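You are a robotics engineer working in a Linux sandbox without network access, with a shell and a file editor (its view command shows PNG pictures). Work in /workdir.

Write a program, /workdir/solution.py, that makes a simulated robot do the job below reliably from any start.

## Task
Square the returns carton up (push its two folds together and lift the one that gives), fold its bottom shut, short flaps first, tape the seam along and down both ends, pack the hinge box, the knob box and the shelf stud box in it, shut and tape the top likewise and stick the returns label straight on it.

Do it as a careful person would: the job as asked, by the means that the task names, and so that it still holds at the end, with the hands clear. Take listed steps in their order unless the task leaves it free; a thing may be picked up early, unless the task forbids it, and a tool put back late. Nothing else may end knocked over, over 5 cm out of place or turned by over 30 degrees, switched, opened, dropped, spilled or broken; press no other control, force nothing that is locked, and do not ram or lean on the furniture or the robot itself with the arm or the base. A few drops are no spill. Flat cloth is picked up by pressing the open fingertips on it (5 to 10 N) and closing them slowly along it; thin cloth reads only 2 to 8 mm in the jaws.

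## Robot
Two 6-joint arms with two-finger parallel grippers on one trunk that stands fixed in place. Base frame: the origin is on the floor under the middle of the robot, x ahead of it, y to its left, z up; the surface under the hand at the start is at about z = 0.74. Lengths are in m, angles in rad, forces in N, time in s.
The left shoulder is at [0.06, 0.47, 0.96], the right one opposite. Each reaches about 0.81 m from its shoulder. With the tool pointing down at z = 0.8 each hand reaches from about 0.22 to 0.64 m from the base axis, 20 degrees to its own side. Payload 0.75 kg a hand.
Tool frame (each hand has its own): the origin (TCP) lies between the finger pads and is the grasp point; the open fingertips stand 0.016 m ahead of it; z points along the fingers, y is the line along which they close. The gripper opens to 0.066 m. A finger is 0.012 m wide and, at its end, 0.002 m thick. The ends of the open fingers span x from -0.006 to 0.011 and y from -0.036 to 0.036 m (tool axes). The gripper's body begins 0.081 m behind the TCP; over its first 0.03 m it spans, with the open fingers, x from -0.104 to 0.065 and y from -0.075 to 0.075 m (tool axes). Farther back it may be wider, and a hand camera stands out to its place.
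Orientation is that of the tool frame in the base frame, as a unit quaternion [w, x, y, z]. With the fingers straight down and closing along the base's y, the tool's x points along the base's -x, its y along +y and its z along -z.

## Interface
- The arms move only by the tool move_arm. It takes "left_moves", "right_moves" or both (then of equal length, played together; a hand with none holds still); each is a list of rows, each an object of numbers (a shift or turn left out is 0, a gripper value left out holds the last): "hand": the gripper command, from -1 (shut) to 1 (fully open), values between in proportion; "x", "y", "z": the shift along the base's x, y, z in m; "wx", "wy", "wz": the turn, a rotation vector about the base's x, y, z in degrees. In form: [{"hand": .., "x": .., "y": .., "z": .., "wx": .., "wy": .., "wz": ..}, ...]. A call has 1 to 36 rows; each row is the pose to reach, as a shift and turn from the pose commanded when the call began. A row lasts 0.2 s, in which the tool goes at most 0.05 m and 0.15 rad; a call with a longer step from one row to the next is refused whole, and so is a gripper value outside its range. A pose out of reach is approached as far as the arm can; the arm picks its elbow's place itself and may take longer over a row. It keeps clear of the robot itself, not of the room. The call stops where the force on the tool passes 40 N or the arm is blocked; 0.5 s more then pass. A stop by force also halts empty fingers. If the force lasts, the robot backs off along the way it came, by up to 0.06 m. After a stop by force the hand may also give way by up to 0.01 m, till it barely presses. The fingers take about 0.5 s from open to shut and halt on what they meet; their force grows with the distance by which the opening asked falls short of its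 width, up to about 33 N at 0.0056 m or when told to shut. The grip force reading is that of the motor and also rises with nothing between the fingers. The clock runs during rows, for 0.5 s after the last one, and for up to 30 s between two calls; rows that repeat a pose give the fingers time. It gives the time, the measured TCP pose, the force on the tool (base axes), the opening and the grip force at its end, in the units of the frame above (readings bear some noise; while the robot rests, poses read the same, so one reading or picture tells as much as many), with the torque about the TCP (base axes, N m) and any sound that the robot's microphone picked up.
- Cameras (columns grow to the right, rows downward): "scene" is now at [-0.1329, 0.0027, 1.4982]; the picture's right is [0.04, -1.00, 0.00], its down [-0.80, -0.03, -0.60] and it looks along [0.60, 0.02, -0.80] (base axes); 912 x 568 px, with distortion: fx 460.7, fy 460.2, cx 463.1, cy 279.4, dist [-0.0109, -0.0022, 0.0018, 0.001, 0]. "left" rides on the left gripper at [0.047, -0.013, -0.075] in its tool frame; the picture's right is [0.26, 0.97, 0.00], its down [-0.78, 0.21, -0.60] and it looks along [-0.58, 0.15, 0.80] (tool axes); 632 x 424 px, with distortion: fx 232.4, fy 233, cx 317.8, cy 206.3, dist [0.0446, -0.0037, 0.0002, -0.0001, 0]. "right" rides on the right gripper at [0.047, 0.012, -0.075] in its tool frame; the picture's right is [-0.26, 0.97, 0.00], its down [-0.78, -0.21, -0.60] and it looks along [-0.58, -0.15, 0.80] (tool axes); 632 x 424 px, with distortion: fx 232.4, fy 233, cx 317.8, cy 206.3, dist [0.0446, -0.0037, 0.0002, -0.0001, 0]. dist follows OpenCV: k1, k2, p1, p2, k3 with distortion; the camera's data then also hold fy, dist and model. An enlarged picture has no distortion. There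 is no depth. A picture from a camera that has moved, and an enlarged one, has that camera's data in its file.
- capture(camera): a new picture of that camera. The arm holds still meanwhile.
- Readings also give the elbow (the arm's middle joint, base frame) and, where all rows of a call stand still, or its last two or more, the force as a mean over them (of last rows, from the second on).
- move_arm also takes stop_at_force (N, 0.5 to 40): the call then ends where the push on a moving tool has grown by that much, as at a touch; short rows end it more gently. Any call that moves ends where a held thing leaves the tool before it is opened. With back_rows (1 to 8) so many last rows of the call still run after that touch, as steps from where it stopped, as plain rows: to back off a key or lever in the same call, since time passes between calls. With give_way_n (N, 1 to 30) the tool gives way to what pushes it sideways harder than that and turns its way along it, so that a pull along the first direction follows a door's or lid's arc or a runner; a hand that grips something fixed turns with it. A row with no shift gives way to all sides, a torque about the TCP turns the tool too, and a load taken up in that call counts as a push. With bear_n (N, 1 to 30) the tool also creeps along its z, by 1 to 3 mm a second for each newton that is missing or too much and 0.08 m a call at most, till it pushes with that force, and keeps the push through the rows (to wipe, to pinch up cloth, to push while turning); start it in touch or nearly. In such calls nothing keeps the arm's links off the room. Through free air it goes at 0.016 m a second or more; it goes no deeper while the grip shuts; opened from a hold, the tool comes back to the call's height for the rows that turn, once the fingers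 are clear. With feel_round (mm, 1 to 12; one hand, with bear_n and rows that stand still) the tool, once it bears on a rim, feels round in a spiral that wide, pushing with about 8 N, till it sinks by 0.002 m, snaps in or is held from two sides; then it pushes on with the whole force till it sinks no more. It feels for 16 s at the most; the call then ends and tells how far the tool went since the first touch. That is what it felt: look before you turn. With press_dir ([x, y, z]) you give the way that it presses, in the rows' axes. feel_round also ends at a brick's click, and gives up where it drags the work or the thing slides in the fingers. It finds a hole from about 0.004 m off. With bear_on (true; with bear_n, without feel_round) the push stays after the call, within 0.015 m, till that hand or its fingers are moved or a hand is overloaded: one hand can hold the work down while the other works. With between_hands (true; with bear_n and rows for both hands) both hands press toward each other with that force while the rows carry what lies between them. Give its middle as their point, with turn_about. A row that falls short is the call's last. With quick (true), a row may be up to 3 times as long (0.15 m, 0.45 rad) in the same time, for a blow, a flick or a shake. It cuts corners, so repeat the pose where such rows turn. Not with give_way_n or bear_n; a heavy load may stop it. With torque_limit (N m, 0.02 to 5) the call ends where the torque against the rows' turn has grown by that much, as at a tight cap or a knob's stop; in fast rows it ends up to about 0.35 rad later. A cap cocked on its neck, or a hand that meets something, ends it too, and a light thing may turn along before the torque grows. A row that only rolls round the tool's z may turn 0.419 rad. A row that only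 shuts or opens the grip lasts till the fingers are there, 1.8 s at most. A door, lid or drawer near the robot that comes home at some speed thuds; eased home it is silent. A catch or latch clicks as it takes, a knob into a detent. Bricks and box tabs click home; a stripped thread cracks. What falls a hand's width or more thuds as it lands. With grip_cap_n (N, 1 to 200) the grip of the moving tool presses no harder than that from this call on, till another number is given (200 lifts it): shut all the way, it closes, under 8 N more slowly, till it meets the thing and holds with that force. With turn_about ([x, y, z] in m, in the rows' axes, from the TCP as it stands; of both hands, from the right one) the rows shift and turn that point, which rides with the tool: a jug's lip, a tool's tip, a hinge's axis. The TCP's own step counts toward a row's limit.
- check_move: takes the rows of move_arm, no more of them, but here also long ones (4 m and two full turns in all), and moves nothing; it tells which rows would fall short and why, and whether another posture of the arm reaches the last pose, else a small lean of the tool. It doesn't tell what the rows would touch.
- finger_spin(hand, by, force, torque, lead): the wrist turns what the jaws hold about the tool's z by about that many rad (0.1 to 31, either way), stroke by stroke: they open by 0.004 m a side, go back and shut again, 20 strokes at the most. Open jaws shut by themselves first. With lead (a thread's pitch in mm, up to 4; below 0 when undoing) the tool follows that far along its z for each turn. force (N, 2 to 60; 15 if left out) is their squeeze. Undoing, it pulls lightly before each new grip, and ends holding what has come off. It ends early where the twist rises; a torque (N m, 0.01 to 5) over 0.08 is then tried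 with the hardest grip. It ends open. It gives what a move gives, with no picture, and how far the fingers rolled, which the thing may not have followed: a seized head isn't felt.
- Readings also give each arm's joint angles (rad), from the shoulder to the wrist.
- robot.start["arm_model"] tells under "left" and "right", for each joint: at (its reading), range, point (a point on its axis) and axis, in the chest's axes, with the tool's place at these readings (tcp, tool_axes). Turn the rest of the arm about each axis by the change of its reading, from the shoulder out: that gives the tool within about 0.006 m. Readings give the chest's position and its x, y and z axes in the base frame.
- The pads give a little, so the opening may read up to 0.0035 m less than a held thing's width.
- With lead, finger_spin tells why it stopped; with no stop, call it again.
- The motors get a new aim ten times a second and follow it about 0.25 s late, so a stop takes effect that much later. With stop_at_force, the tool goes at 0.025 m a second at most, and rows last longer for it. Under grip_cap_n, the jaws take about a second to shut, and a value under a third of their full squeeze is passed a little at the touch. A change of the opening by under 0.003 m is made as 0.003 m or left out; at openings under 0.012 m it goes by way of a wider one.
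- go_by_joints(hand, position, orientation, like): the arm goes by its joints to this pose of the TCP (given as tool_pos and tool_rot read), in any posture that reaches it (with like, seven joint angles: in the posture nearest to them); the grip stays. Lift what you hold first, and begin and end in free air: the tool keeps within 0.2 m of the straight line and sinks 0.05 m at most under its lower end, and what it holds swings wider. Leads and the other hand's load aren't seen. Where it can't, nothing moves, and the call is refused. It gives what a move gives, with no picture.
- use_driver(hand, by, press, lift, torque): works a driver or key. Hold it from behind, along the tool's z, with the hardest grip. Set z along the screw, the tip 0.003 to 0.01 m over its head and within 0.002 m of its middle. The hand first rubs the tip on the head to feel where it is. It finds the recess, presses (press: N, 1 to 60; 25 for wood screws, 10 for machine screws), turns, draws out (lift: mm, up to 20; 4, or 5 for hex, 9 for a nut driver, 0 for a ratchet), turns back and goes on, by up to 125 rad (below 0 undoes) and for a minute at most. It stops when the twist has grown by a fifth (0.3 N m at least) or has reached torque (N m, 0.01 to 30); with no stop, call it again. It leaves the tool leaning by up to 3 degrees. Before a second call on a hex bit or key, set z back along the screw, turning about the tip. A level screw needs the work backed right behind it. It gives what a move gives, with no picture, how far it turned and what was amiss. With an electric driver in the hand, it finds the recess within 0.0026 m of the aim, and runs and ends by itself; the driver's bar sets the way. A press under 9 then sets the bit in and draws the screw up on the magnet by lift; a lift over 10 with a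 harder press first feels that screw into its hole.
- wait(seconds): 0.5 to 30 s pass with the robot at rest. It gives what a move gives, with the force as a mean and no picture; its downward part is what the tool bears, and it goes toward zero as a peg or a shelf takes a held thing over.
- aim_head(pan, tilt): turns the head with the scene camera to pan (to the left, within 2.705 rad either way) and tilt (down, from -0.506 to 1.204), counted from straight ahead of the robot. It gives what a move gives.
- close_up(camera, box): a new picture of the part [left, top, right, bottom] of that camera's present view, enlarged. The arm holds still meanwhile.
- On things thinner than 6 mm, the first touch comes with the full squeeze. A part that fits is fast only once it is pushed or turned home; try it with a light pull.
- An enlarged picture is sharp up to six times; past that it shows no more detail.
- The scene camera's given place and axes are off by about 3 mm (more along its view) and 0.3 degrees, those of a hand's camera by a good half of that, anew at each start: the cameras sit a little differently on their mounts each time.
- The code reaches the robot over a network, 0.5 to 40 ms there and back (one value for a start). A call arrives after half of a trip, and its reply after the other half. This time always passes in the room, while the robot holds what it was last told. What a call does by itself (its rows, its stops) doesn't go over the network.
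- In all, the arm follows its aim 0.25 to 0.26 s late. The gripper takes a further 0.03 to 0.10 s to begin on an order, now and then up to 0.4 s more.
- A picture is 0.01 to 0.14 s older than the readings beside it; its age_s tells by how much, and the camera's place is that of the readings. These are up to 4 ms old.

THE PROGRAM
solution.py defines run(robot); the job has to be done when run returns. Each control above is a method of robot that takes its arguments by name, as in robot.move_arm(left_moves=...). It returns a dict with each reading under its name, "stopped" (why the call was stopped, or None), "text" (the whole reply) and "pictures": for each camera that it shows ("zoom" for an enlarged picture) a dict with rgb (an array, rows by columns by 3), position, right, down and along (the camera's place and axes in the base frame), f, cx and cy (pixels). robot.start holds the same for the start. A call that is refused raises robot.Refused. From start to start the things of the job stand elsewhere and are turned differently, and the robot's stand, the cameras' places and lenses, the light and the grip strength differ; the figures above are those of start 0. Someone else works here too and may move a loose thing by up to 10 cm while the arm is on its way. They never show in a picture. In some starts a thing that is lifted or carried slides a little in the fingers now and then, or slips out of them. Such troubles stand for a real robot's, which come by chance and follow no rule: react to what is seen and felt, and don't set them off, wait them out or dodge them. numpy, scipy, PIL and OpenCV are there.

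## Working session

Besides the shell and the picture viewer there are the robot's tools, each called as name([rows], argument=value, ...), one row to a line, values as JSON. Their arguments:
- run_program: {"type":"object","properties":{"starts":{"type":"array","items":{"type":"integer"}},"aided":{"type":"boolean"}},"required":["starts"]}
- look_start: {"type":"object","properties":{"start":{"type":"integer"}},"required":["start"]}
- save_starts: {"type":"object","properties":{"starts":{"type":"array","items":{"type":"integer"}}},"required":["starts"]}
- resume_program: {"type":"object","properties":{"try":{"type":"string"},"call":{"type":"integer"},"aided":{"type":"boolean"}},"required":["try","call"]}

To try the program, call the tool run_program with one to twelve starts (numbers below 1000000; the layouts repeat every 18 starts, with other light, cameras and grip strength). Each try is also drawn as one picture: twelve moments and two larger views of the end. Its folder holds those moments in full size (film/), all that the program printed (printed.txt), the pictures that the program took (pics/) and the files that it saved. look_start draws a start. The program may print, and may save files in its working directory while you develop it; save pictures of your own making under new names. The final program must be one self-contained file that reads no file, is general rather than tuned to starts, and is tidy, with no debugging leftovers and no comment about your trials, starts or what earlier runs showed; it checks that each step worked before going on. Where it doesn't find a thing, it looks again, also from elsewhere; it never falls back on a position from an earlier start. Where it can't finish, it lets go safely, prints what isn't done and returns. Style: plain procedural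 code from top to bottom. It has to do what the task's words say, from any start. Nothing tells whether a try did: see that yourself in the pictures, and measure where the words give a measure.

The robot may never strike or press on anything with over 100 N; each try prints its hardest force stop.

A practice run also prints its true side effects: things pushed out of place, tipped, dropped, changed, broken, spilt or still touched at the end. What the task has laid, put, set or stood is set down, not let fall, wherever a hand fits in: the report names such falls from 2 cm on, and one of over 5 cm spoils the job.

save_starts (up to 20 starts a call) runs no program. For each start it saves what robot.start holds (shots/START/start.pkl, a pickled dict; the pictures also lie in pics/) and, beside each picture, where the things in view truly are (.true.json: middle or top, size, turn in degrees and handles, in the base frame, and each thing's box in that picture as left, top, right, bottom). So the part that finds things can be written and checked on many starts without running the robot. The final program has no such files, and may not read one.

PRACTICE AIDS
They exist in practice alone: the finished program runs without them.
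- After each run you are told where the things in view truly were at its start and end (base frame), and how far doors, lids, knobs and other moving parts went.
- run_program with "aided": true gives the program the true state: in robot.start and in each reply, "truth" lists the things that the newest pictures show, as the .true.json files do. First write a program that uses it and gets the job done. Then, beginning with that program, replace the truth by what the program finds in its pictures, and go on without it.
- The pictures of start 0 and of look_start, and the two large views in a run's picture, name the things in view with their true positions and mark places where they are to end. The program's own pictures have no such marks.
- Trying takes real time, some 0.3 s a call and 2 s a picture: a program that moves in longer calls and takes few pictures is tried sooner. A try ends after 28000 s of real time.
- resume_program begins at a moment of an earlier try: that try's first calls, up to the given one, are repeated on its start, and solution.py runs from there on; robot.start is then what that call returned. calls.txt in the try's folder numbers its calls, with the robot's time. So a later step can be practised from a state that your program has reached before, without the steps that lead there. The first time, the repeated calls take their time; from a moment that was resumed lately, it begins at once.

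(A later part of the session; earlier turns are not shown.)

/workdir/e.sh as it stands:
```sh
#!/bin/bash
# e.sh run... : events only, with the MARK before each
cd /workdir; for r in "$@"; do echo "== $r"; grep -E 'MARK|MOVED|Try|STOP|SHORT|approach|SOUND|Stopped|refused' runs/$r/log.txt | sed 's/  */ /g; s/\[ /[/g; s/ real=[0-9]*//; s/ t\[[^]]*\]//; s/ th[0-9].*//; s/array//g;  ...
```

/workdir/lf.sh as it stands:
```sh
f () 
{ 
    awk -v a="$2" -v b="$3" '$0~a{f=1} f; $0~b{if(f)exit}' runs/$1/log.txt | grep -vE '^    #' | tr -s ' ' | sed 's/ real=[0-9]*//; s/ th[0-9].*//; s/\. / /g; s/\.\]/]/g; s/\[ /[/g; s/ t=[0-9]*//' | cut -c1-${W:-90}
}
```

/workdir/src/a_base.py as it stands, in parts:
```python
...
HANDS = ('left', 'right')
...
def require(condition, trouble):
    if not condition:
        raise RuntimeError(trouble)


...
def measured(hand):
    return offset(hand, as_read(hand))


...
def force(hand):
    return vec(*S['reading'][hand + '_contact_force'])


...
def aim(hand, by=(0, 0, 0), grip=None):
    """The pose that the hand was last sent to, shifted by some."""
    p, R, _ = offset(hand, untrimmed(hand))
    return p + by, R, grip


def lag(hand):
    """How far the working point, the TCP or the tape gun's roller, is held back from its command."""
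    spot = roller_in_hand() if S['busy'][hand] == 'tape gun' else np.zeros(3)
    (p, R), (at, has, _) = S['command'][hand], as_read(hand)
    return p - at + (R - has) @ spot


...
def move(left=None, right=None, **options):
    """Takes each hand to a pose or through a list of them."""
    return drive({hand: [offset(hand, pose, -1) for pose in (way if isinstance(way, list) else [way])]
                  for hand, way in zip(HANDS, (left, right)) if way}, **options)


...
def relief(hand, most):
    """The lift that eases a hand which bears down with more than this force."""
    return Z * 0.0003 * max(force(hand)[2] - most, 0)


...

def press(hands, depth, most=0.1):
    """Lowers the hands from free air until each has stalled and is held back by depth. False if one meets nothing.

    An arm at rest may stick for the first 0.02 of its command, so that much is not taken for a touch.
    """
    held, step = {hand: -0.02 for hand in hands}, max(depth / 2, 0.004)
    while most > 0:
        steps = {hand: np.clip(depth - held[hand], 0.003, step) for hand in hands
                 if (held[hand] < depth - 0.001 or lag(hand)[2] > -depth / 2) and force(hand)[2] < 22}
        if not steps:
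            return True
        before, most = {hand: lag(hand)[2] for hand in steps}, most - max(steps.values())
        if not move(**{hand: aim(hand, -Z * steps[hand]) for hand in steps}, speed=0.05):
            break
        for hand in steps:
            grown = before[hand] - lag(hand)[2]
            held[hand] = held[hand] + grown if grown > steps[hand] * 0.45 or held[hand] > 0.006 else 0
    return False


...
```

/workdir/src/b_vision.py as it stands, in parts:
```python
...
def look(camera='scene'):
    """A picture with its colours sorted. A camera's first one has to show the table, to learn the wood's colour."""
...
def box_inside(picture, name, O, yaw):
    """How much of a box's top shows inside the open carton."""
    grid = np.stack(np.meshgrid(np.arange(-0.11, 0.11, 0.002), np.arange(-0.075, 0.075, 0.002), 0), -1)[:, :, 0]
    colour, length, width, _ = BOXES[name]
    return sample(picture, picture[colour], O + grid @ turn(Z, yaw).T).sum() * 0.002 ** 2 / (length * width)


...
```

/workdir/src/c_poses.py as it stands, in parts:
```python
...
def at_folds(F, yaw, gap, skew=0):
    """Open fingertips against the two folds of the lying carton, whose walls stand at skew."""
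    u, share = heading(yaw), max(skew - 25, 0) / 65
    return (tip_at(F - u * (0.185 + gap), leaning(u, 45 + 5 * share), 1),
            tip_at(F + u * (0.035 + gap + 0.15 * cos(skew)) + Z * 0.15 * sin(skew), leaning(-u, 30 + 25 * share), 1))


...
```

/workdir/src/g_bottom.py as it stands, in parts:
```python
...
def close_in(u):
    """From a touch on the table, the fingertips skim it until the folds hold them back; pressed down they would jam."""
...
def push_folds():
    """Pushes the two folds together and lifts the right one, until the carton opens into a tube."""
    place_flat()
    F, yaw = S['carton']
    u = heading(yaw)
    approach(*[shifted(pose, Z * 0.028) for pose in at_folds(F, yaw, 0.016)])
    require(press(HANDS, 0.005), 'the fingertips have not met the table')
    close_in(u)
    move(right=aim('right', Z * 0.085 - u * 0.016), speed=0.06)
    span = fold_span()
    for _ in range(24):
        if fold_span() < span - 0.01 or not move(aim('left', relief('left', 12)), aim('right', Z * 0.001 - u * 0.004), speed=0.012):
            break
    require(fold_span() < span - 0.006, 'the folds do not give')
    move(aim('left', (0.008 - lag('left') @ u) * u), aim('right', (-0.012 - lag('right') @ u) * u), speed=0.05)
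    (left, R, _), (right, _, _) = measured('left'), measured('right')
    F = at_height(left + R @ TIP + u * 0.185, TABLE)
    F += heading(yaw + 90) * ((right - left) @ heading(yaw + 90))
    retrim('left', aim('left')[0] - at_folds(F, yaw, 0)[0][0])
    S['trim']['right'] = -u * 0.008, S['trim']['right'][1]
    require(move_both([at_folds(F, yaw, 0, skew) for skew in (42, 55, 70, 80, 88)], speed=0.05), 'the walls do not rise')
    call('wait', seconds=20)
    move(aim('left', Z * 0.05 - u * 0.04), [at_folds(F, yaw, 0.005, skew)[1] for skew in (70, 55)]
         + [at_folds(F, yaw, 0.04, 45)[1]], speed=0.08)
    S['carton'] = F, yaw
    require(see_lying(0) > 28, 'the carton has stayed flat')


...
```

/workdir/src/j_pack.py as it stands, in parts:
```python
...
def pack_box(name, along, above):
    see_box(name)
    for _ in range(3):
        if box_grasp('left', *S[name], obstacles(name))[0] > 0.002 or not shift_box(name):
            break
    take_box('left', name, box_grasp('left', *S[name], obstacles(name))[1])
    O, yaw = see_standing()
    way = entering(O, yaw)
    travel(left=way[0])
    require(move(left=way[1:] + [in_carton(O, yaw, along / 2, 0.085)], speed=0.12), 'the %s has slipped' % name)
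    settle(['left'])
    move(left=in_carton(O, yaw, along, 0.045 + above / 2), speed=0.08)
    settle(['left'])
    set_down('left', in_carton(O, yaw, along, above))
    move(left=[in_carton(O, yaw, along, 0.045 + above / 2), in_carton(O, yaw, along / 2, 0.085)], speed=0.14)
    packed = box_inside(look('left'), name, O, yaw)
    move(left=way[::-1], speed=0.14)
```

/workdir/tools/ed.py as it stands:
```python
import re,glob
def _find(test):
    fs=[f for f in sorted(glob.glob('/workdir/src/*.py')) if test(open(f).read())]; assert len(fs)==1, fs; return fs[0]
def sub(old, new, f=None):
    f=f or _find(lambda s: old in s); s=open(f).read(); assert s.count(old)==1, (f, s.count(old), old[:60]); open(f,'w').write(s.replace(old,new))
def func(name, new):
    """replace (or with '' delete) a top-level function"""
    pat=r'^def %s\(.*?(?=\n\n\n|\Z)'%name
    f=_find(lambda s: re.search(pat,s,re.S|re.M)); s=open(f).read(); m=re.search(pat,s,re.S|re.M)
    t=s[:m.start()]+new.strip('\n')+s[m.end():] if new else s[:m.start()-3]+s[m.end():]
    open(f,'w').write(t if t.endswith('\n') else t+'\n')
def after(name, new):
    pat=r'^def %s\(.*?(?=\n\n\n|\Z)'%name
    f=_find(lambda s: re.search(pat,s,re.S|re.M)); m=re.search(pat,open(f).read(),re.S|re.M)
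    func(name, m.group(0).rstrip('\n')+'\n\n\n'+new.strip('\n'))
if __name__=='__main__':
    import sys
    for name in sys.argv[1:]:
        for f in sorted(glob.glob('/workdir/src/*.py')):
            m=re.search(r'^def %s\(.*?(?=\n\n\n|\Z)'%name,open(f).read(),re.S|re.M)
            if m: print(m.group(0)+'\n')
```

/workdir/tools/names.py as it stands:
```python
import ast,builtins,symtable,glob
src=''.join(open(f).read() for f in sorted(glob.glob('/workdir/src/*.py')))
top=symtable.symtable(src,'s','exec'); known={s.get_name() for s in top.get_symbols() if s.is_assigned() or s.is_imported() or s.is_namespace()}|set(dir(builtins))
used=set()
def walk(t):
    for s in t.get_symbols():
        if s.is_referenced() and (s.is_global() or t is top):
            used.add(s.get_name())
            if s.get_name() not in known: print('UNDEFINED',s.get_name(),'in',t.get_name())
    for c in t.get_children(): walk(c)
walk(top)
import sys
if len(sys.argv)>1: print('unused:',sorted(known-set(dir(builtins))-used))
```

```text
truly, at the start (base frame, m): returns carton middle [0.434, -0.153, 0.742], turned -91.0 degrees; hinge box middle [0.503, 0.21, 0.759], turned -86.0 degrees; returns carton inside top [0.389, -0.153, 0.818], turned -91.0 degrees; knob box middle [0.385, 0.104, 0.759], turned 10.0 degrees; shelf stud box middle [0.616, 0.061, 0.754], turned -178.0 degrees; returns label middle [0.605, 0.189, 0.815], turned -106.0 degrees; returns carton left bottom flap middle [0.349, -0.117, 0.748], turned to 0.0 degrees (shut 90.0, open 0.0); returns carton front bottom flap middle [0.345, -0.152, 0.742], turned to 0.0 degrees (shut 90.0, open 0.0); returns carton left wall middle [0.434, -0.118, 0.748], turned to 2.0 degrees (shut 90.0, open 0.0); returns carton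 back bottom flap middle [0.343, -0.302, 0.751], turned to 0.0 degrees (shut 90.0, open 0.0); returns carton back wall middle [0.432, -0.303, 0.751], turned to 178.0 degrees (shut 90.0, open 0.0); returns carton left top flap middle [0.519, -0.12, 0.748], turned to 0.0 degrees (shut 90.0, open 0.0); returns carton front top flap middle [0.523, -0.155, 0.742], turned to 0.0 degrees (shut 90.0, open 0.0); returns carton back top flap middle [0.52, -0.305, 0.751], turned to 0.0 degrees (shut 90.0, open 0.0); label feeder middle [0.63, 0.182, 0.777], turned -106.0 degrees; blue tape gun middle [0.517, -0.514, 0.769], turned 7.0 degrees
truly, at the end (base frame, m): returns carton middle [0.398, -0.047, 0.792], turned 164.0 degrees; hinge box middle [0.428, 0.026, 0.764], turned 75.0 degrees; knob box middle [0.415, 0.026, 0.801], turned 75.0 degrees; shelf stud box middle [0.367, 0.036, 0.761], turned 74.0 degrees; returns label middle [0.431, 0.062, 0.845], turned -107.0 degrees; blue tape gun middle [0.511, -0.519, 0.769], turned 4.0 degrees
truly, parts that move: returns carton left bottom flap turns from 90 (shut) to 0 (open) degrees: 0 at the start, -8.9 to 150.4 on the way, 89.7 at the end; returns carton front bottom flap turns from 90 (shut) to 0 (open) degrees: 0 at the start, -0.1 to 90.4 on the way, 90 at the end; returns carton left wall turns from 90 (shut) to 0 (open) degrees: 2 at the start, 2 to 135 on the way, 89.7 at the end; returns carton back bottom flap turns from 90 (shut) to 0 (open) degrees: 0 at the start, -8.7 to 90.4 on the way, 90 at the end; returns carton back wall turns from 90 (shut) to 0 (open) degrees: 178 at the start, 45 to 178 on the way, 90.3 at the end; returns carton left top flap turns from 90 (shut) to 0 (open) degrees: 0 at the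 start, -1.4 to 156.3 on the way, 94.6 at the end; returns carton front top flap turns from 90 (shut) to 0 (open) degrees: 0 at the start, -107.9 to 90.6 on the way, 90.1 at the end; returns carton back top flap turns from 90 (shut) to 0 (open) degrees: 0 at the start, -109.7 to 90.5 on the way, 90.3 at the end
   STOP #133 stopped in row 1 (left hand): the held thing left the tool; the commanded pose is now the measured one
Trying again, because the shelf stud box has slipped
   STOP #229 stopped in row 2 (right hand): the arm was blocked (hand on something outside); the commanded pose is now the measured one
Trying again, because the folds do not give
Trying again, because the carton has stayed flat
The carton is packed, taped and labelled.

start 43: the program ran to its end; ended at 1218 s after 1062 calls; force stops 0; side effects: none; picture: runs/147_start43/film.png
truly, at the start (base frame, m): returns carton middle [0.456, -0.183, 0.742], turned -58.0 degrees; hinge box middle [0.47, 0.157, 0.759], turned 29.0 degrees; returns carton inside top [0.419, -0.207, 0.818], turned -58.0 degrees; knob box middle [0.495, 0.004, 0.759], turned 178.0 degrees; shelf stud box middle [0.642, -0.072, 0.754], turned 24.0 degrees; returns label middle [0.66, 0.116, 0.815], turned -66.0 degrees; returns carton left bottom flap middle [0.366, -0.199, 0.748], turned to 0.0 degrees (shut 90.0, open 0.0); returns carton front bottom flap middle [0.381, -0.231, 0.742], turned to 0.0 degrees (shut 90.0, open 0.0); returns carton left wall middle [0.438, -0.154, 0.748], turned to 2.0 degrees (shut 90.0, open 0.0); returns carton left top flap middle [0.51, -0.109, 0.748], turned to 0.0 degrees (shut 90.0, open 0.0); returns carton back bottom flap middle [0.461, -0.358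, 0.751], turned to 0.0 degrees (shut 90.0, open 0.0); returns carton front top flap middle [0.532, -0.136, 0.742], turned to 0.0 degrees (shut 90.0, open 0.0); returns carton back wall middle [0.536, -0.31, 0.751], turned to 178.0 degrees (shut 90.0, open 0.0); returns carton back top flap middle [0.611, -0.263, 0.751], turned to 0.0 degrees (shut 90.0, open 0.0); label feeder middle [0.684, 0.127, 0.777], turned -66.0 degrees
truly, at the end (base frame, m): returns carton middle [0.424, -0.05, 0.792], turned 162.0 degrees; hinge box middle [0.467, 0.013, 0.765], turned 72.0 degrees; knob box middle [0.569, 0.341, 0.759], turned -151.0 degrees; returns label middle [0.66, 0.116, 0.815], turned -66.0 degrees; blue tape gun middle [0.565, -0.604, 0.769], turned -9.0 degrees
truly, parts that move: returns carton left bottom flap turns from 90 (shut) to 0 (open) degrees: 0 at the start, -12.2 to 151.6 on the way, 89.8 at the end; returns carton front bottom flap turns from 90 (shut) to 0 (open) degrees: 0 at the start, 0 to 90.4 on the way, 90 at the end; returns carton left wall turns from 90 (shut) to 0 (open) degrees: 2 at the start, 2 to 135 on the way, 90.6 at the end; returns carton left top flap turns from 90 (shut) to 0 (open) degrees: 0 at the start, -1.5 to 0 on the way, -1.1 at the end; returns carton back bottom flap turns from 90 (shut) to 0 (open) degrees: 0 at the start, -9.8 to 90.3 on the way, 90.1 at the end; returns carton front top flap turns from 90 (shut) to 0 (open) degrees: 0 at the start, -98.1 to 5.7 on the way, -53.5 at the end; returns carton back wall turns from 90 (shut) to 0 (open) degrees: 178 at the start, 45 to 178 on the way, 89.4 at the end; returns carton back top flap turns from 90 (shut) to 0 (open) degrees: 0 at the start, -96 to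 10.1 on the way, -52.2 at the end
   MOVED #88 knob box [45. 26.  0.] 1 hand 0.06
   MOVED #105 knob box [28. 15.  0.] 1 hand 0.03
   MOVED #189 shelf stud box [-35.   6.   0.] 1 hand 0.04
Trying again, because I cannot find the carton
Trying again, because I cannot find the carton
Stopped, because I cannot find the carton. Not done: packing the boxes, folding its top shut, taping its top, labelling it.
   STOP #1052 stopped in row 3 (left hand): the held thing left the tool; the commanded pose is now the measured one

start 46: the program ran to its end; ended at 1205 s after 1068 calls; force stops 0; side effects: none; picture: runs/147_start46/film.png
truly, at the start (base frame, m): returns carton middle [0.397, -0.164, 0.742], turned -112.0 degrees; hinge box middle [0.38, 0.108, 0.759], turned -76.0 degrees; returns carton inside top [0.355, -0.148, 0.818], turned -112.0 degrees; knob box middle [0.25, 0.039, 0.759], turned 84.0 degrees; shelf stud box middle [0.529, -0.006, 0.754], turned 94.0 degrees; returns label middle [0.47, 0.125, 0.815], turned -90.0 degrees; label feeder middle [0.496, 0.125, 0.777], turned -90.0 degrees; returns carton back wall middle [0.342, -0.303, 0.751], turned to 178.0 degrees (shut 90.0, open 0.0); returns carton back bottom flap middle [0.259, -0.271, 0.751], turned to 0.0 degrees (shut 90.0, open 0.0); returns carton back top flap middle [0.424, -0.336, 0.751], turned to 0.0 degrees (shut 90.0, open 0.0); returns carton left wall middle [0.409, -0.131, 0.748], turned to 2.0 degrees (shut 90.0, open 0.0); returns carton front bottom flap middle [0.314, -0.131, 0.742], turned to 0.0 degrees (shut 90.0, open 0.0); returns carton left bottom flap middle [0.33, -0.1, 0.748], turned to 0.0 degrees (shut 90.0, open 0.0); returns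 carton front top flap middle [0.479, -0.196, 0.742], turned to 0.0 degrees (shut 90.0, open 0.0); returns carton left top flap middle [0.488, -0.162, 0.748], turned to 0.0 degrees (shut 90.0, open 0.0); leaflet middle [0.719, -0.25, 0.873], turned -90.0 degrees
truly, at the end (base frame, m): returns carton middle [0.382, -0.112, 0.792], turned -172.0 degrees; hinge box middle [0.385, -0.04, 0.765], turned 99.0 degrees; knob box middle [0.375, -0.044, 0.802], turned -79.0 degrees; shelf stud box middle [0.319, -0.055, 0.761], turned 101.0 degrees; returns label middle [0.47, 0.125, 0.815], turned -90.0 degrees
truly, parts that move: returns carton back wall turns from 90 (shut) to 0 (open) degrees: 178 at the start, 45 to 178 on the way, 92.6 at the end; returns carton back bottom flap turns from 90 (shut) to 0 (open) degrees: 0 at the start, -7 to 90.4 on the way, 90 at the end; returns carton back top flap turns from 90 (shut) to 0 (open) degrees: 0 at the start, -109.9 to 76.6 on the way, 28.6 at the end; returns carton left wall turns from 90 (shut) to 0 (open) degrees: 2 at the start, 2 to 135 on the way, 87.4 at the end; returns carton front bottom flap turns from 90 (shut) to 0 (open) degrees: 0 at the start, -1.1 to 90.4 on the way, 90 at the end; returns carton left bottom flap turns from 90 (shut) to 0 (open) degrees: 0 at the start, -9.7 to 150.3 on the way, 89.7 at the end; returns carton front top flap turns from 90 (shut) to 0 (open) degrees: 0 at the start, -111.5 to 90.2 on the way, 43.8 at the end; returns carton left top flap turns from 90 (shut) to 0 (open) degrees: 0 at the start, -1.9 to 159.7 on the way, 97.2 at the end
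   MOVED #114 hinge box [-36.   1.   0.] 0 hand 0.05
   MOVED #868 hinge box [ 38. -71.   0.] -1 hand 0.08
Trying again, because the hinge box is not under the hand
   STOP #1042 stopped in row 6 (right hand): the held thing left the tool; the commanded pose is now the measured one
Trying again, because the tape gun is not in the hand
Trying again, because the tape gun lies out of reach
Stopped, because the tape gun lies out of reach. Not done: taping its top, labelling it.

start 50: the program ran to its end; ended at 1618 s after 1449 calls; force stops 0; side effects: none; picture: runs/147_start50/film.png
truly, at the start (base frame, m): returns carton middle [0.433, -0.163, 0.742], turned -123.0 degrees; hinge box middle [0.256, 0.103, 0.759], turned -142.0 degrees; returns carton inside top [0.396, -0.138, 0.818], turned -123.0 degrees; knob box middle [0.315, 0.276, 0.759], turned 125.0 degrees; shelf stud box middle [0.534, 0.024, 0.754], turned 62.0 degrees; returns label middle [0.47, 0.175, 0.815], turned -90.0 degrees; returns carton left wall middle [0.452, -0.133, 0.748], turned to 2.0 degrees (shut 90.0, open 0.0); returns carton front bottom flap middle [0.359, -0.114, 0.742], turned to 0.0 degrees (shut 90.0, open 0.0); returns carton left bottom flap middle [0.381, -0.087, 0.748], turned to 0.0 degrees (shut 90.0, open 0.0); returns carton back wall middle [0.35, -0.288, 0.751], turned to 178.0 degrees (shut 90.0, open 0.0); returns carton back bottom flap middle [0.276, -0.239, 0.751], turned to 0.0 degrees (shut 90.0, open 0.0); label feeder middle [0.496, 0.175, 0.777], turned -90.0 degrees; returns carton front top flap middle [0.507, -0.212, 0.742], turned to 0.0 degrees (shut 90.0, open 0.0); returns carton left top flap middle [0.523, -0.18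, 0.748], turned to 0.0 degrees (shut 90.0, open 0.0); returns carton back top flap middle [0.425, -0.337, 0.751], turned to 0.0 degrees (shut 90.0, open 0.0); leaflet middle [0.719, -0.2, 0.873], turned -90.0 degrees
truly, at the end (base frame, m): returns carton middle [0.396, -0.097, 0.792], turned 162.0 degrees; hinge box middle [0.432, -0.027, 0.764], turned -106.0 degrees; knob box middle [0.415, -0.029, 0.801], turned 75.0 degrees; shelf stud box middle [0.368, -0.015, 0.761], turned -107.0 degrees; returns label middle [0.439, 0.006, 0.845], turned -105.0 degrees; blue tape gun middle [0.387, -0.539, 0.769], turned 12.0 degrees
truly, parts that move: returns carton left wall turns from 90 (shut) to 0 (open) degrees: 2 at the start, 2 to 135 on the way, 89.8 at the end; returns carton front bottom flap turns from 90 (shut) to 0 (open) degrees: 0 at the start, -0.8 to 90.4 on the way, 90 at the end; returns carton left bottom flap turns from 90 (shut) to 0 (open) degrees: 0 at the start, -10 to 151.1 on the way, 89.7 at the end; returns carton back wall turns from 90 (shut) to 0 (open) degrees: 178 at the start, 45 to 178 on the way, 90.2 at the end; returns carton back bottom flap turns from 90 (shut) to 0 (open) degrees: 0 at the start, -9.9 to 90.4 on the way, 90 at the end; returns carton front top flap turns from 90 (shut) to 0 (open) degrees: 0 at the start, -113.7 to 90.3 on the way, 90.2 at the end; returns carton left top flap turns from 90 (shut) to 0 (open) degrees: 0 at the start, -1.9 to 157.6 on the way, 95.2 at the end; returns carton back top flap turns from 90 (shut) to 0 (open) degrees: 0 at the start, -109.1 to 90.4 on the way, 90.2 at the end
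The carton is packed, taped and labelled.

start 55: the program ran to its end; ended at 1597 s after 1372 calls; force stops 0; side effects: none; picture: runs/147_start55/film.png
truly, at the start (base frame, m): returns carton middle [0.434, -0.083, 0.742], turned -79.0 degrees; hinge box middle [0.262, 0.247, 0.759], turned 177.0 degrees; returns carton inside top [0.39, -0.092, 0.818], turned -79.0 degrees; knob box middle [0.282, 0.078, 0.759], turned 100.0 degrees; shelf stud box middle [0.428, 0.098, 0.754], turned -31.0 degrees; returns label middle [0.401, 0.24, 0.815], turned -64.0 degrees; returns carton left bottom flap middle [0.344, -0.065, 0.748], turned to 0.0 degrees (shut 90.0, open 0.0); returns carton front bottom flap middle [0.347, -0.1, 0.742], turned to 0.0 degrees (shut 90.0, open 0.0); returns carton left wall middle [0.427, -0.049, 0.748], turned to 2.0 degrees (shut 90.0, open 0.0); returns carton back bottom flap middle [0.375, -0.247, 0.751], turned to 0.0 degrees (shut 90.0, open 0.0); label feeder middle [0.424, 0.252, 0.777], turned -64.0 degrees; returns carton back wall middle [0.462, -0.23, 0.751], turned to 178.0 degrees (shut 90.0, open 0.0); returns carton left top flap middle [0.511, -0.032, 0.748], turned to 0.0 degrees (shut 90.0, open 0.0); returns carton front top flap middle [0.521, -0.066, 0.742], turned to 0.0 degrees (shut 90.0, open 0.0); returns carton back top flap middle [0.55, -0.213, 0.751], turned to 0.0 degrees (shut 90.0, open 0.0)
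truly, at the end (base frame, m): returns carton middle [0.397, -0.11, 0.792], turned 163.0 degrees; hinge box middle [0.422, -0.046, 0.764], turned -108.0 degrees; knob box middle [0.41, -0.035, 0.801], turned 74.0 degrees; shelf stud box middle [0.359, -0.027, 0.761], turned 74.0 degrees; returns label middle [0.433, -0.013, 0.845], turned -106.0 degrees; blue tape gun middle [0.498, -0.541, 0.769], turned 18.0 degrees
truly, parts that move: returns carton left bottom flap turns from 90 (shut) to 0 (open) degrees: 0 at the start, -10.3 to 149.3 on the way, 89.7 at the end; returns carton front bottom flap turns from 90 (shut) to 0 (open) degrees: 0 at the start, -1.1 to 90.3 on the way, 90 at the end; returns carton left wall turns from 90 (shut) to 0 (open) degrees: 2 at the start, 2 to 135 on the way, 88.5 at the end; returns carton back bottom flap turns from 90 (shut) to 0 (open) degrees: 0 at the start, -9.9 to 90.4 on the way, 90 at the end; returns carton back wall turns from 90 (shut) to 0 (open) degrees: 178 at the start, 45 to 178 on the way, 91.5 at the end; returns carton left top flap turns from 90 (shut) to 0 (open) degrees: 0 at the start, -1.9 to 157.9 on the way, 95.7 at the end; returns carton front top flap turns from 90 (shut) to 0 (open) degrees: 0 at the start, -114.5 to 90.3 on the way, 90 at the end; returns carton back top flap turns from 90 (shut) to 0 (open) degrees: 0 at the start, -97.5 to 90.4 on the way, 90.2 at the end
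   MOVED #719 shelf stud box [-61. -74.   0.] 0 hand 0.06
Trying again, because the shelf stud box is not under the hand
The carton is packed, taped and labelled.
```

```bash
cd /workdir; cp -r src dev/src_147; ./e.sh 147_start27 147_start9 147_start3 147_start40 147_start43 147_start46 147_start34 | grep -v 'MOVED.*box'; grep -h 'box inside' runs/147*/log.txt | awk '{printf "%s:%s ", substr($3,1,1), $NF}'
```

```text
== 147_start27
[247:drag_flat] TRY the carton has stayed flat
[373:drag_flat]  MOVED #421 label feeder [-17. 12. 0.] -12 hand 0.14
[1795:take_gun]  SHORT #1812 left (row 1: the arm would meet the robot's body; short by 0.005 m and 0.017 rad)
the robot refused go_by_joints: it found no way there; nothing moved
[2394:arrange] Stopped, because the tape has gaps. Not done: taping its top, labelling it.
== 147_start9
[242:drag_flat] TRY the carton has stayed flat
[1121:fold_short]  MOVED #1176 returns carton [30. 26. 0.] 2 hand 0.56
TRY a long flap has sprung up
[1603:arrange]  SHORT #1605 left (row 15: the arm would meet the robot's body; short by 0.004 m and 0.052 rad)
 SHORT #1609 left (row 1: the arm would meet the robot's body; short by 0.004 m and 0.035 rad)
 STOP #1611 row 1 (left hand): the arm was blocked (hand on the robot's body)
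 SHORT #1611 left (row 1: the arm would meet the robot's body; short by 0.006 m and 0.0 rad)
[1616:take_label] Stopped, because the label is not on the carton. Not done: labelling it.
== 147_start3
[160:drag_flat] TRY the carton has stayed flat
[226:drag_flat]  STOP #238 row 1 (left hand):  42 N 
TRY the fingertips have not met the table
[1398:arrange]  STOP #1405 row 7 (left hand): the held thing left the tool
== 147_start40
[116:shift_box]  STOP #133 row 1 (left hand): the held thing left the tool
TRY the shelf stud box has slipped
[170:drag_flat]  STOP #229 row 2 (right hand): the arm was blocked (hand on something outside)
TRY the folds do not give
[259:drag_flat] TRY the carton has stayed flat
== 147_start43
[937:pack_box] TRY I cannot find the carton
TRY I cannot find the carton
Stopped, because I cannot find the carton. Not done: packing the boxes, folding its top shut, taping its top, labelling it.
 STOP #1052 row 3 (left hand): the held thing left the tool
== 147_start46
TRY the hinge box is not under the hand
[1040:take_gun]  STOP #1042 row 6 (right hand): the held thing left the tool
TRY the tape gun is not in the hand
TRY the tape gun lies out of reach
Stopped, because the tape gun lies out of reach. Not done: taping its top, labelling it.
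== 147_start34
[130:shift_box]  STOP #145 row 4 (left hand): the held thing left the tool
TRY the shelf stud box has slipped
TRY the shelf stud box is not under the hand
[1162:take_gun] TRY the tape gun is not in the hand
s:0.27 h:0.37 k:0.93 s:0.35 h:0.37 k:0.92 s:0.32 h:0.34 k:0.89 s:0.32 h:0.36 k:0.95 s:0.29 h:0.35 k:0.95 s:0.28 h:0.34 k:0.94 s:0.32 h:0.33 k:0.92 s:0.28 h:0.32 s:0.37 h:0.36 k:0.87 s:0.37 h:0.33 k:0.89 s:0.28 h:0.29 k:0.85 s:0.34 h:0.36 k:0.91 
```

```bash
cd /workdir && ./b.sh -r 147_start3 160 -r 147_start40 170 -r 147_start9 242 '_c=close_in; V["keep"]=1
def close_in(u):
    hands("floor"); V["verbose"]=1; _c(u); print("span",fold_span()); peek(0.45); print(cs(), S["carton"])
push_folds()'
```

```text
built
```

resume_program(try="147_start3", call=160, aided=true)

```text
start 3: the program ran to its end; ended at 235 s after 41 calls; force stops 0; side effects: none; picture: runs/148_start3/film.png
truly, at the start (base frame, m): returns carton middle [0.389, -0.041, 0.742], turned -114.0 degrees; hinge box middle [0.442, 0.133, 0.759], turned -9.0 degrees; returns carton inside top [0.348, -0.023, 0.818], turned -114.0 degrees; knob box middle [0.26, 0.187, 0.759], turned -75.0 degrees; shelf stud box middle [0.32, 0.311, 0.754], turned -73.0 degrees; returns label middle [0.451, 0.263, 0.815], turned -75.0 degrees; label feeder middle [0.476, 0.269, 0.777], turned -75.0 degrees; returns carton left wall middle [0.403, -0.008, 0.748], turned to 2.0 degrees (shut 90.0, open 0.0); returns carton left bottom flap middle [0.326, 0.026, 0.748], turned to 0.0 degrees (shut 90.0, open 0.0); returns carton front bottom flap middle [0.308, -0.005, 0.742], turned to 0.0 degrees (shut 90.0, open 0.0); returns carton back wall middle [0.329,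 -0.178, 0.751], turned to 178.0 degrees (shut 90.0, open 0.0); returns carton back bottom flap middle [0.247, -0.142, 0.751], turned to 0.0 degrees (shut 90.0, open 0.0); returns carton left top flap middle [0.481, -0.043, 0.748], turned to 0.0 degrees (shut 90.0, open 0.0); returns carton front top flap middle [0.47, -0.077, 0.742], turned to 0.0 degrees (shut 90.0, open 0.0); returns carton back top flap middle [0.41, -0.214, 0.751], turned to 0.0 degrees (shut 90.0, open 0.0); leaflet middle [0.702, -0.026, 0.873], turned -94.0 degrees
truly, at the end (base frame, m): returns carton middle [0.339, 0.071, 0.742], turned -82.0 degrees; hinge box middle [0.438, 0.534, 0.759], turned 59.0 degrees; returns carton inside top [0.295, 0.065, 0.818], turned -82.0 degrees; knob box middle [0.297, 0.536, 0.759], turned 61.0 degrees; shelf stud box middle [0.313, 0.416, 0.754], turned -150.0 degrees; returns label middle [0.451, 0.263, 0.815], turned -75.0 degrees; returns carton left wall middle [0.331, 0.129, 0.798], turned to 45.2 degrees (shut 90.0, open 0.0); returns carton left top flap middle [0.415, 0.14, 0.798], turned to 0.5 degrees (shut 90.0, open 0.0); returns carton left bottom flap middle [0.247, 0.117, 0.798], turned to 0.0 degrees (shut 90.0, open 0.0); returns carton right wall middle [0.361, -0.092, 0.796], turned to 45.2 degrees (shut 90.0, open 0.0); returns carton right top flap middle [0.445, -0.08, 0.795], turned to -0.1 degrees (shut 90.0, open 0.0); returns carton right bottom flap middle [0.277, -0.103, 0.796], turned to -0.0 degrees (shut 90.0, open 0.0); returns carton back wall middle [0.353, -0.034, 0.852], turned to 134.8 degrees (shut 90.0, open 0.0); label feeder middle [0.476, 0.269, 0.777], turned -75.0 degrees; returns carton front top flap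 middle [0.427, 0.083, 0.742], turned to 0.0 degrees (shut 90.0, open 0.0); returns carton front bottom flap middle [0.251, 0.059, 0.742], turned to 0.0 degrees (shut 90.0, open 0.0)
truly, parts that move: returns carton left wall turns from 90 (shut) to 0 (open) degrees: 2 at the start, 2 to 94.4 on the way, 45.2 at the end; returns carton left bottom flap turns from 90 (shut) to 0 (open) degrees: 0 at the start, 0 to 0 on the way, 0 at the end; returns carton front bottom flap turns from 90 (shut) to 0 (open) degrees: 0 at the start, 0 to 0 on the way, 0 at the end; returns carton back wall turns from 90 (shut) to 0 (open) degrees: 178 at the start, 85.6 to 178 on the way, 134.8 at the end; returns carton back bottom flap turns from 90 (shut) to 0 (open) degrees: 0 at the start, 0 to 0 on the way, 0 at the end; returns carton left top flap turns from 90 (shut) to 0 (open) degrees: 0 at the start, 0 to 0.5 on the way, 0.5 at the end; returns carton front top flap turns from 90 (shut) to 0 (open) degrees: 0 at the start, 0 to 0 on the way, 0 at the end; returns carton back top flap turns from 90 (shut) to 0 (open) degrees: 0 at the start, 0 to 0.6 on the way, 0.5 at the end
```

```bash
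cd /workdir && grep -E '#|span|^O' runs/148_start3/log.txt | tr -s ' ' | sed 's/ o66//g; s/0\.//g' | cut -c1-110 | head -36
```

```text
 carton #161 [ 352 -015] -81.8 [] m95 err [4. 6.] 7 th2.0 
 carton #165 [ 354 -023] -82.0 [] m96 err [ 5. -3.] 5 th2.0 
 floor #173 l[325 197 759] lag[ 2 -5 -10] F[-13 16 28] o65 r[ 38 -225 757] lag[ 4 1 -14] F[ -7 -10 23]
 #174 l[325 197 759] lag[ 2 -5 -5] F[-7 9 14] o65 r[ 38 -225 757] lag[ 5 1 -9] F[-8 -6 17]
 #175 l[325 197 759] lag[ 3 -5 -4] F[-5 6 9] o65 r[ 38 -224 757] lag[ 5 1 -8] F[-4 -2 10]
 #176 l[325 197 759] lag[ 3 -4 -2] F[-3 6 7] r[ 38 -224 757] lag[ 5 1 -6] F[-4 -3 8]
 #177 l[324 197 759] lag[ 3 -5 0] F[-2 3 3] r[ 38 -224 757] lag[ 5 1 -4] F[-3 0 4]
 #178 l[324 197 759] lag[ 3 -5 1] F[ 1 0 -2] r[ 379 -225 757] lag[ 5 1 -2] F[-1 1 1]
 #179 l[323 197 759] lag[ 4 -4 3] F[ 1 0 -2] r[ 38 -225 758] lag[ 5 1 -1] F[1 1 0]
 #180 l[323 197 761] lag[ 4 -4 3] F[-1 0 -3] r[ 379 -225 758] lag[5 2 1] F[ 0 0 -3]
 #181 l[321 194 761] lag[ 7 -6 4] F[ 0 1 -3] r[ 38 -225 76 ] lag[5 2 0] F[ 1 1 -2]
 #182 l[323 19 762] lag[ 5 -6 3] F[-1 1 -1] r[ 379 -225 76 ] lag[5 5 1] F[ 1 0 -2]
 #183 l[324 186 763] lag[ 5 -5 3] F[-1 2 -1] r[ 377 -22 76 ] lag[6 5 0] F[ 0 -2 -1]
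 #184 l[326 182 764] lag[ 3 -5 0] F[-1 1 0] r[ 377 -217 761] lag[ 5 5 -1] F[-1 0 0]
 #185 l[327 177 766] lag[ 3 -4 -2] F[-1 2 1] r[ 378 -213 762] lag[ 4 5 -2] F[-1 -1 1]
 #186 l[328 174 764] lag[ 3 -5 -3] F[-3 5 6] r[ 379 -211 762] lag[ 3 7 -4] F[-2 -3 1]
 #187 l[329 173 764] lag[ 2 -8 -4] F[-6 11 12] r[ 38 -211 761] lag[ 1 11 -3] F[-2 -6 2]
 #188 l[329 173 764] lag[ 2 -8 -2] F[-4 10 12] r[ 382 -211 761] lag[-2 15 -3] F[ -2 -10 4]
span 36826938125258396
O[ 35 -018 746] y-82.5 t[ 1. 1 - ] th2.0 (array([ 354, -023, 74 ]), np.float64(-81.97088997143891))
 #190 l[33 174 763] lag[ 2 -9 -2] F[-6 14 15] r[ 383 -203 835] lag[-5 23 8] F[ 0 -11 -2]
 #191 l[33 174 763] lag[ 1 -9 -1] F[-5 11 11] r[ 385 -202 837] lag[-7 26 6] F[ -2 -14 -1]
 #192 l[33 174 763] lag[ 1 -9 -1] F[-5 12 12] r[ 386 -202 838] lag[-9 30 7] F[ 0 -16 1]
 #193 l[33 174 763] lag[ 1 -9 -1] F[-5 13 12] r[ 389 -201 839] lag[-13 33 6] F[ 0 -17 2]
 #194 l[33 174 763] lag[ 1 -9 -1] F[-7 13 14] r[ 389 -2 84 ] lag[-13 35 6] F[ 0 -16 2]
 #195 l[33 174 763] lag[ 1 -10 0] F[-3 11 9] r[ 383 -183 845] lag[-8 23 2] F[ 0 -11 4]
 #196 l[33 174 764] lag[ 1 -8 0] F[-2 7 8] r[ 382 -182 846] lag[-5 11 2] F[ 5 -3 0]
 #197 l[331 17 765] lag[-1 -3 -3] F[0 2 1] r[ 369 -073 905] lag[-4 8 -5] F[-1 -4 4]
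 #199 l[323 208 811] lag[ 2 -1 1] F[ 1 -2 -3] r[ 382 -201 859] lag[2 0 0] F[ 3 2 -2]
 carton #200 [ 354 -004] -82.8 [47.] m96 err [ 8. -23.] -8 th45.2 
```

```bash
cd /workdir && PYTHONPATH=tools python3 - <<'P'
from ed import *
func('close_in','''def close_in(u):
    """The right fingertips skim the table, where they would jam, and push the carton against the left ones, which stay on it."""
    floor = measured('right')[0][2] + 0.00005 * force('right')[2]
    for _ in range(36):
        height = measured('right')[0][2] - floor
        if height < 0.0005 or force('right')[2] > 12:
            step = Z * 0.002
        elif lag('right') @ u > -0.013 and force('right') @ u < 14:
            step = Z * 0.6 * (0.002 - height) + relief('right', 8) - u * 0.004
        else:
            return
        move(aim('left', relief('left', 9)), aim('right', step), speed=0.03)
    raise RuntimeError('the fingertips have not met the folds')
''')
sub("def press(hands, depth, most=0.1):","def press(hands, depth, most=0.1, hardest=20):")
sub("and force(hand)[2] < 22}","and force(hand)[2] < hardest}")
sub("press(HANDS, 0.005)","press(HANDS, 0.005, hardest=11)")
sub("at_folds(F, yaw, 0.016)])","at_folds(F, yaw, 0.014)])")
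sub("""    packed = box_inside(look('left'), name, O, yaw)
    move(left=way[::-1], speed=0.14)
""","""    shows = box_inside(look('left'), name, O, yaw)
    move(left=way[::-1], speed=0.14)
    require(shows > 0.06, 'the %s is not in the carton' % name)
""")
P
. ./lf.sh; W=100 f 147_start27 'MARK 247' 'sink_short'; W=100 f 147_start40 'MARK 170' 'push_folds'; grep -c . runs/147_start9/log.txt; grep -E '^   label \[' runs/147_start9/log.txt
```

```text
MARK 247 drag_flat O[0.383 -0.26 0.746] y-90.6 t[1 -0 -0]
 carton #248 [0.381 -0.256] -90.1 [] m0.94 err [-2 4] 0.5
 carton #252 [0.381 -0.26 ] -90.1 [] m0.96 err [-2 0] 0.4
 carton #292 [0.388 -0.244] -89.8 [-6] m0.98 err [4 -7] 0.7
Trying again, because the carton has stayed flat
 carton #299 [0.382 -0.242] -90.4 [] m0.96 err [-3 -5] 0.2
 choose to_square [0.38 -0.26] -90 7
 carton #303 [0.381 -0.236] -90.3 [] m0.92 err [-3 1] 0.3
MARK 322 drag_flat O[0.377 -0.247 0.746] y-89.4 t[1 0 -0]
 carton #323 [0.374 -0.243] -89.1 [] m0.92 err [-3 4] 0.3
 carton #327 [0.374 -0.242] -89.2 [] m0.94 err [-3 5] 0.2
MARK 348 drag_flat O[0.381 -0.253 0.746] y-89.4 t[1 0 -0]
 carton #349 [0.378 -0.255] -89.2 [] m0.93 err [-3 -2] 0.2
 carton #352 [0.378 -0.251] -89.2 [] m0.94 err [-3 2] 0.2
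MARK 373 drag_flat O[0.382 -0.25 0.746] y-90.6 t[1 -0 -0]
 carton #374 [0.38 -0.253] -90.2 [] m0.93 err [-3 -3] 0.4
 carton #378 [0.38 -0.249] -90.3 [] m0.96 err [-3 1] 0.3
 MOVED #421 label feeder [-17 12 0] -12 hand 0.14
 carton #422 [0.377 -0.205] -91.0 [50] m0.97 err [-3 -25] 0.2
MARK 422 push_folds O[0.38 -0.18 0.799] y-91.1 t[1 -0 -0]
 carton #424 [0.378 -0.204] -90.7 [48] m0.97 err [-2 -24] 0.4
 choose to_stand [0.38 -0.2 ] -90 26
 carton #427 [0.378 -0.206] -90.8 [] m0.96 err [-2 -26] 0.4
MARK 434 stand_up O[0.363 -0.174 0.866] y-83.0 t[-0 -0 -1]
 carton #435 [0.363 -0.176] -83.2 [41 3 0 1 2] m0.98 err [0 -2] -0.2
 choose to_fold_short [0.35 -0.07] -90 16
 carton #438 [0.363 -0.176] -83.0 [] m0.97 err [-0 -2] -0.0
 carton #449 [0.347 -0.065] -89.0 [92 2 -1 2 -1] m0.98 
 carton #452 [0.347 -0.065] -89.1 [] m0.95 err [-2 2] -0.1
 carton #460 [0.35 -0.069] -91.2 [93 3 -2 -0 0] m0.98 
MARK 460 make_square 
 carton #461 [0.35 -0.069] -91.1 [93 4 -2 -0 0] m0.98 
 carton #465 [0.35 -0.069] -90.9 [] m0.98 err [-2 0] 0.1
MARK 468 lay_short_flaps O[0.345 -0.071 0.866] y-92.0 t[-0 -0 -1]
 carton #469 [0.347 -0.072] -91.7 [1 1 71 72] m0.98 err [2 -1] 0.3
 choose to_turn [0.35 -0.07] 0 -13
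 choose to_fold_short [0.35 -0.07] -90 16
MARK 469 arrange O[0.345 -0.071 0.866] y-92.0 t[-0 -0 -1]
 carton #470 [0.347 -0.073] -91.8 [0 1 70 70] m0.98 err [2 -1] 0.2
 carton #473 [0.347 -0.072] -91.9 [] m0.98 err [2 -1] 0.1
MARK 476 sink_short_flaps O[0.344 -0.072 0.866] y-92.0 t[-0 -0 -1]
MARK 170 drag_flat O[0.407 -0.2 0.746] y-87.7 t[1 0 -0]
 carton #171 [0.401 -0.199] -86.8 [] m0.95 err [-6 1] 0.9
 carton #175 [0.402 -0.206] -86.7 [] m0.96 err [-5 -6] 1.0
 STOP #229 stopped in row 2 (right hand): the arm was blocked (hand on something outside); the comma
Trying again, because the folds do not give
 carton #236 [0.407 -0.181] -87.0 [] m0.96 
 choose to_square [0.4 -0.17] -90 26
 carton #240 [0.406 -0.181] -86.9 [] m0.95 err [-5 -7] 0.8
MARK 259 drag_flat O[0.403 -0.161 0.746] y-91.7 t[1 -0 -0]
 carton #260 [0.397 -0.168] -91.0 [] m0.95 err [-6 -7] 0.7
 carton #263 [0.397 -0.168] -91.1 [] m0.96 err [-6 -7] 0.6
 carton #316 [0.408 -0.131] -91.9 [4] m0.96 err [-6 3] -0.2
Trying again, because the carton has stayed flat
 carton #323 [0.409 -0.138] -91.4 [] m0.96 
 choose to_square [0.41 -0.14] -90 40
 carton #326 [0.409 -0.141] -91.3 [] m0.96 err [-5 -7] 0.5
 carton #361 [0.411 -0.116] -92.6 [49] m0.98 err [-7 -25] -0.3
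MARK 361 push_folds O[0.418 -0.091 0.797] y-92.3 t[1 -0 -0]
584
   label [0.364 0.12 ] 36 err [-1.  1.] 0.0
   label [0.364 0.119] 36 err [-1. -0.] -0.3
   label [0.34  0.141] 20 err [-1. -0.] 0.1
```

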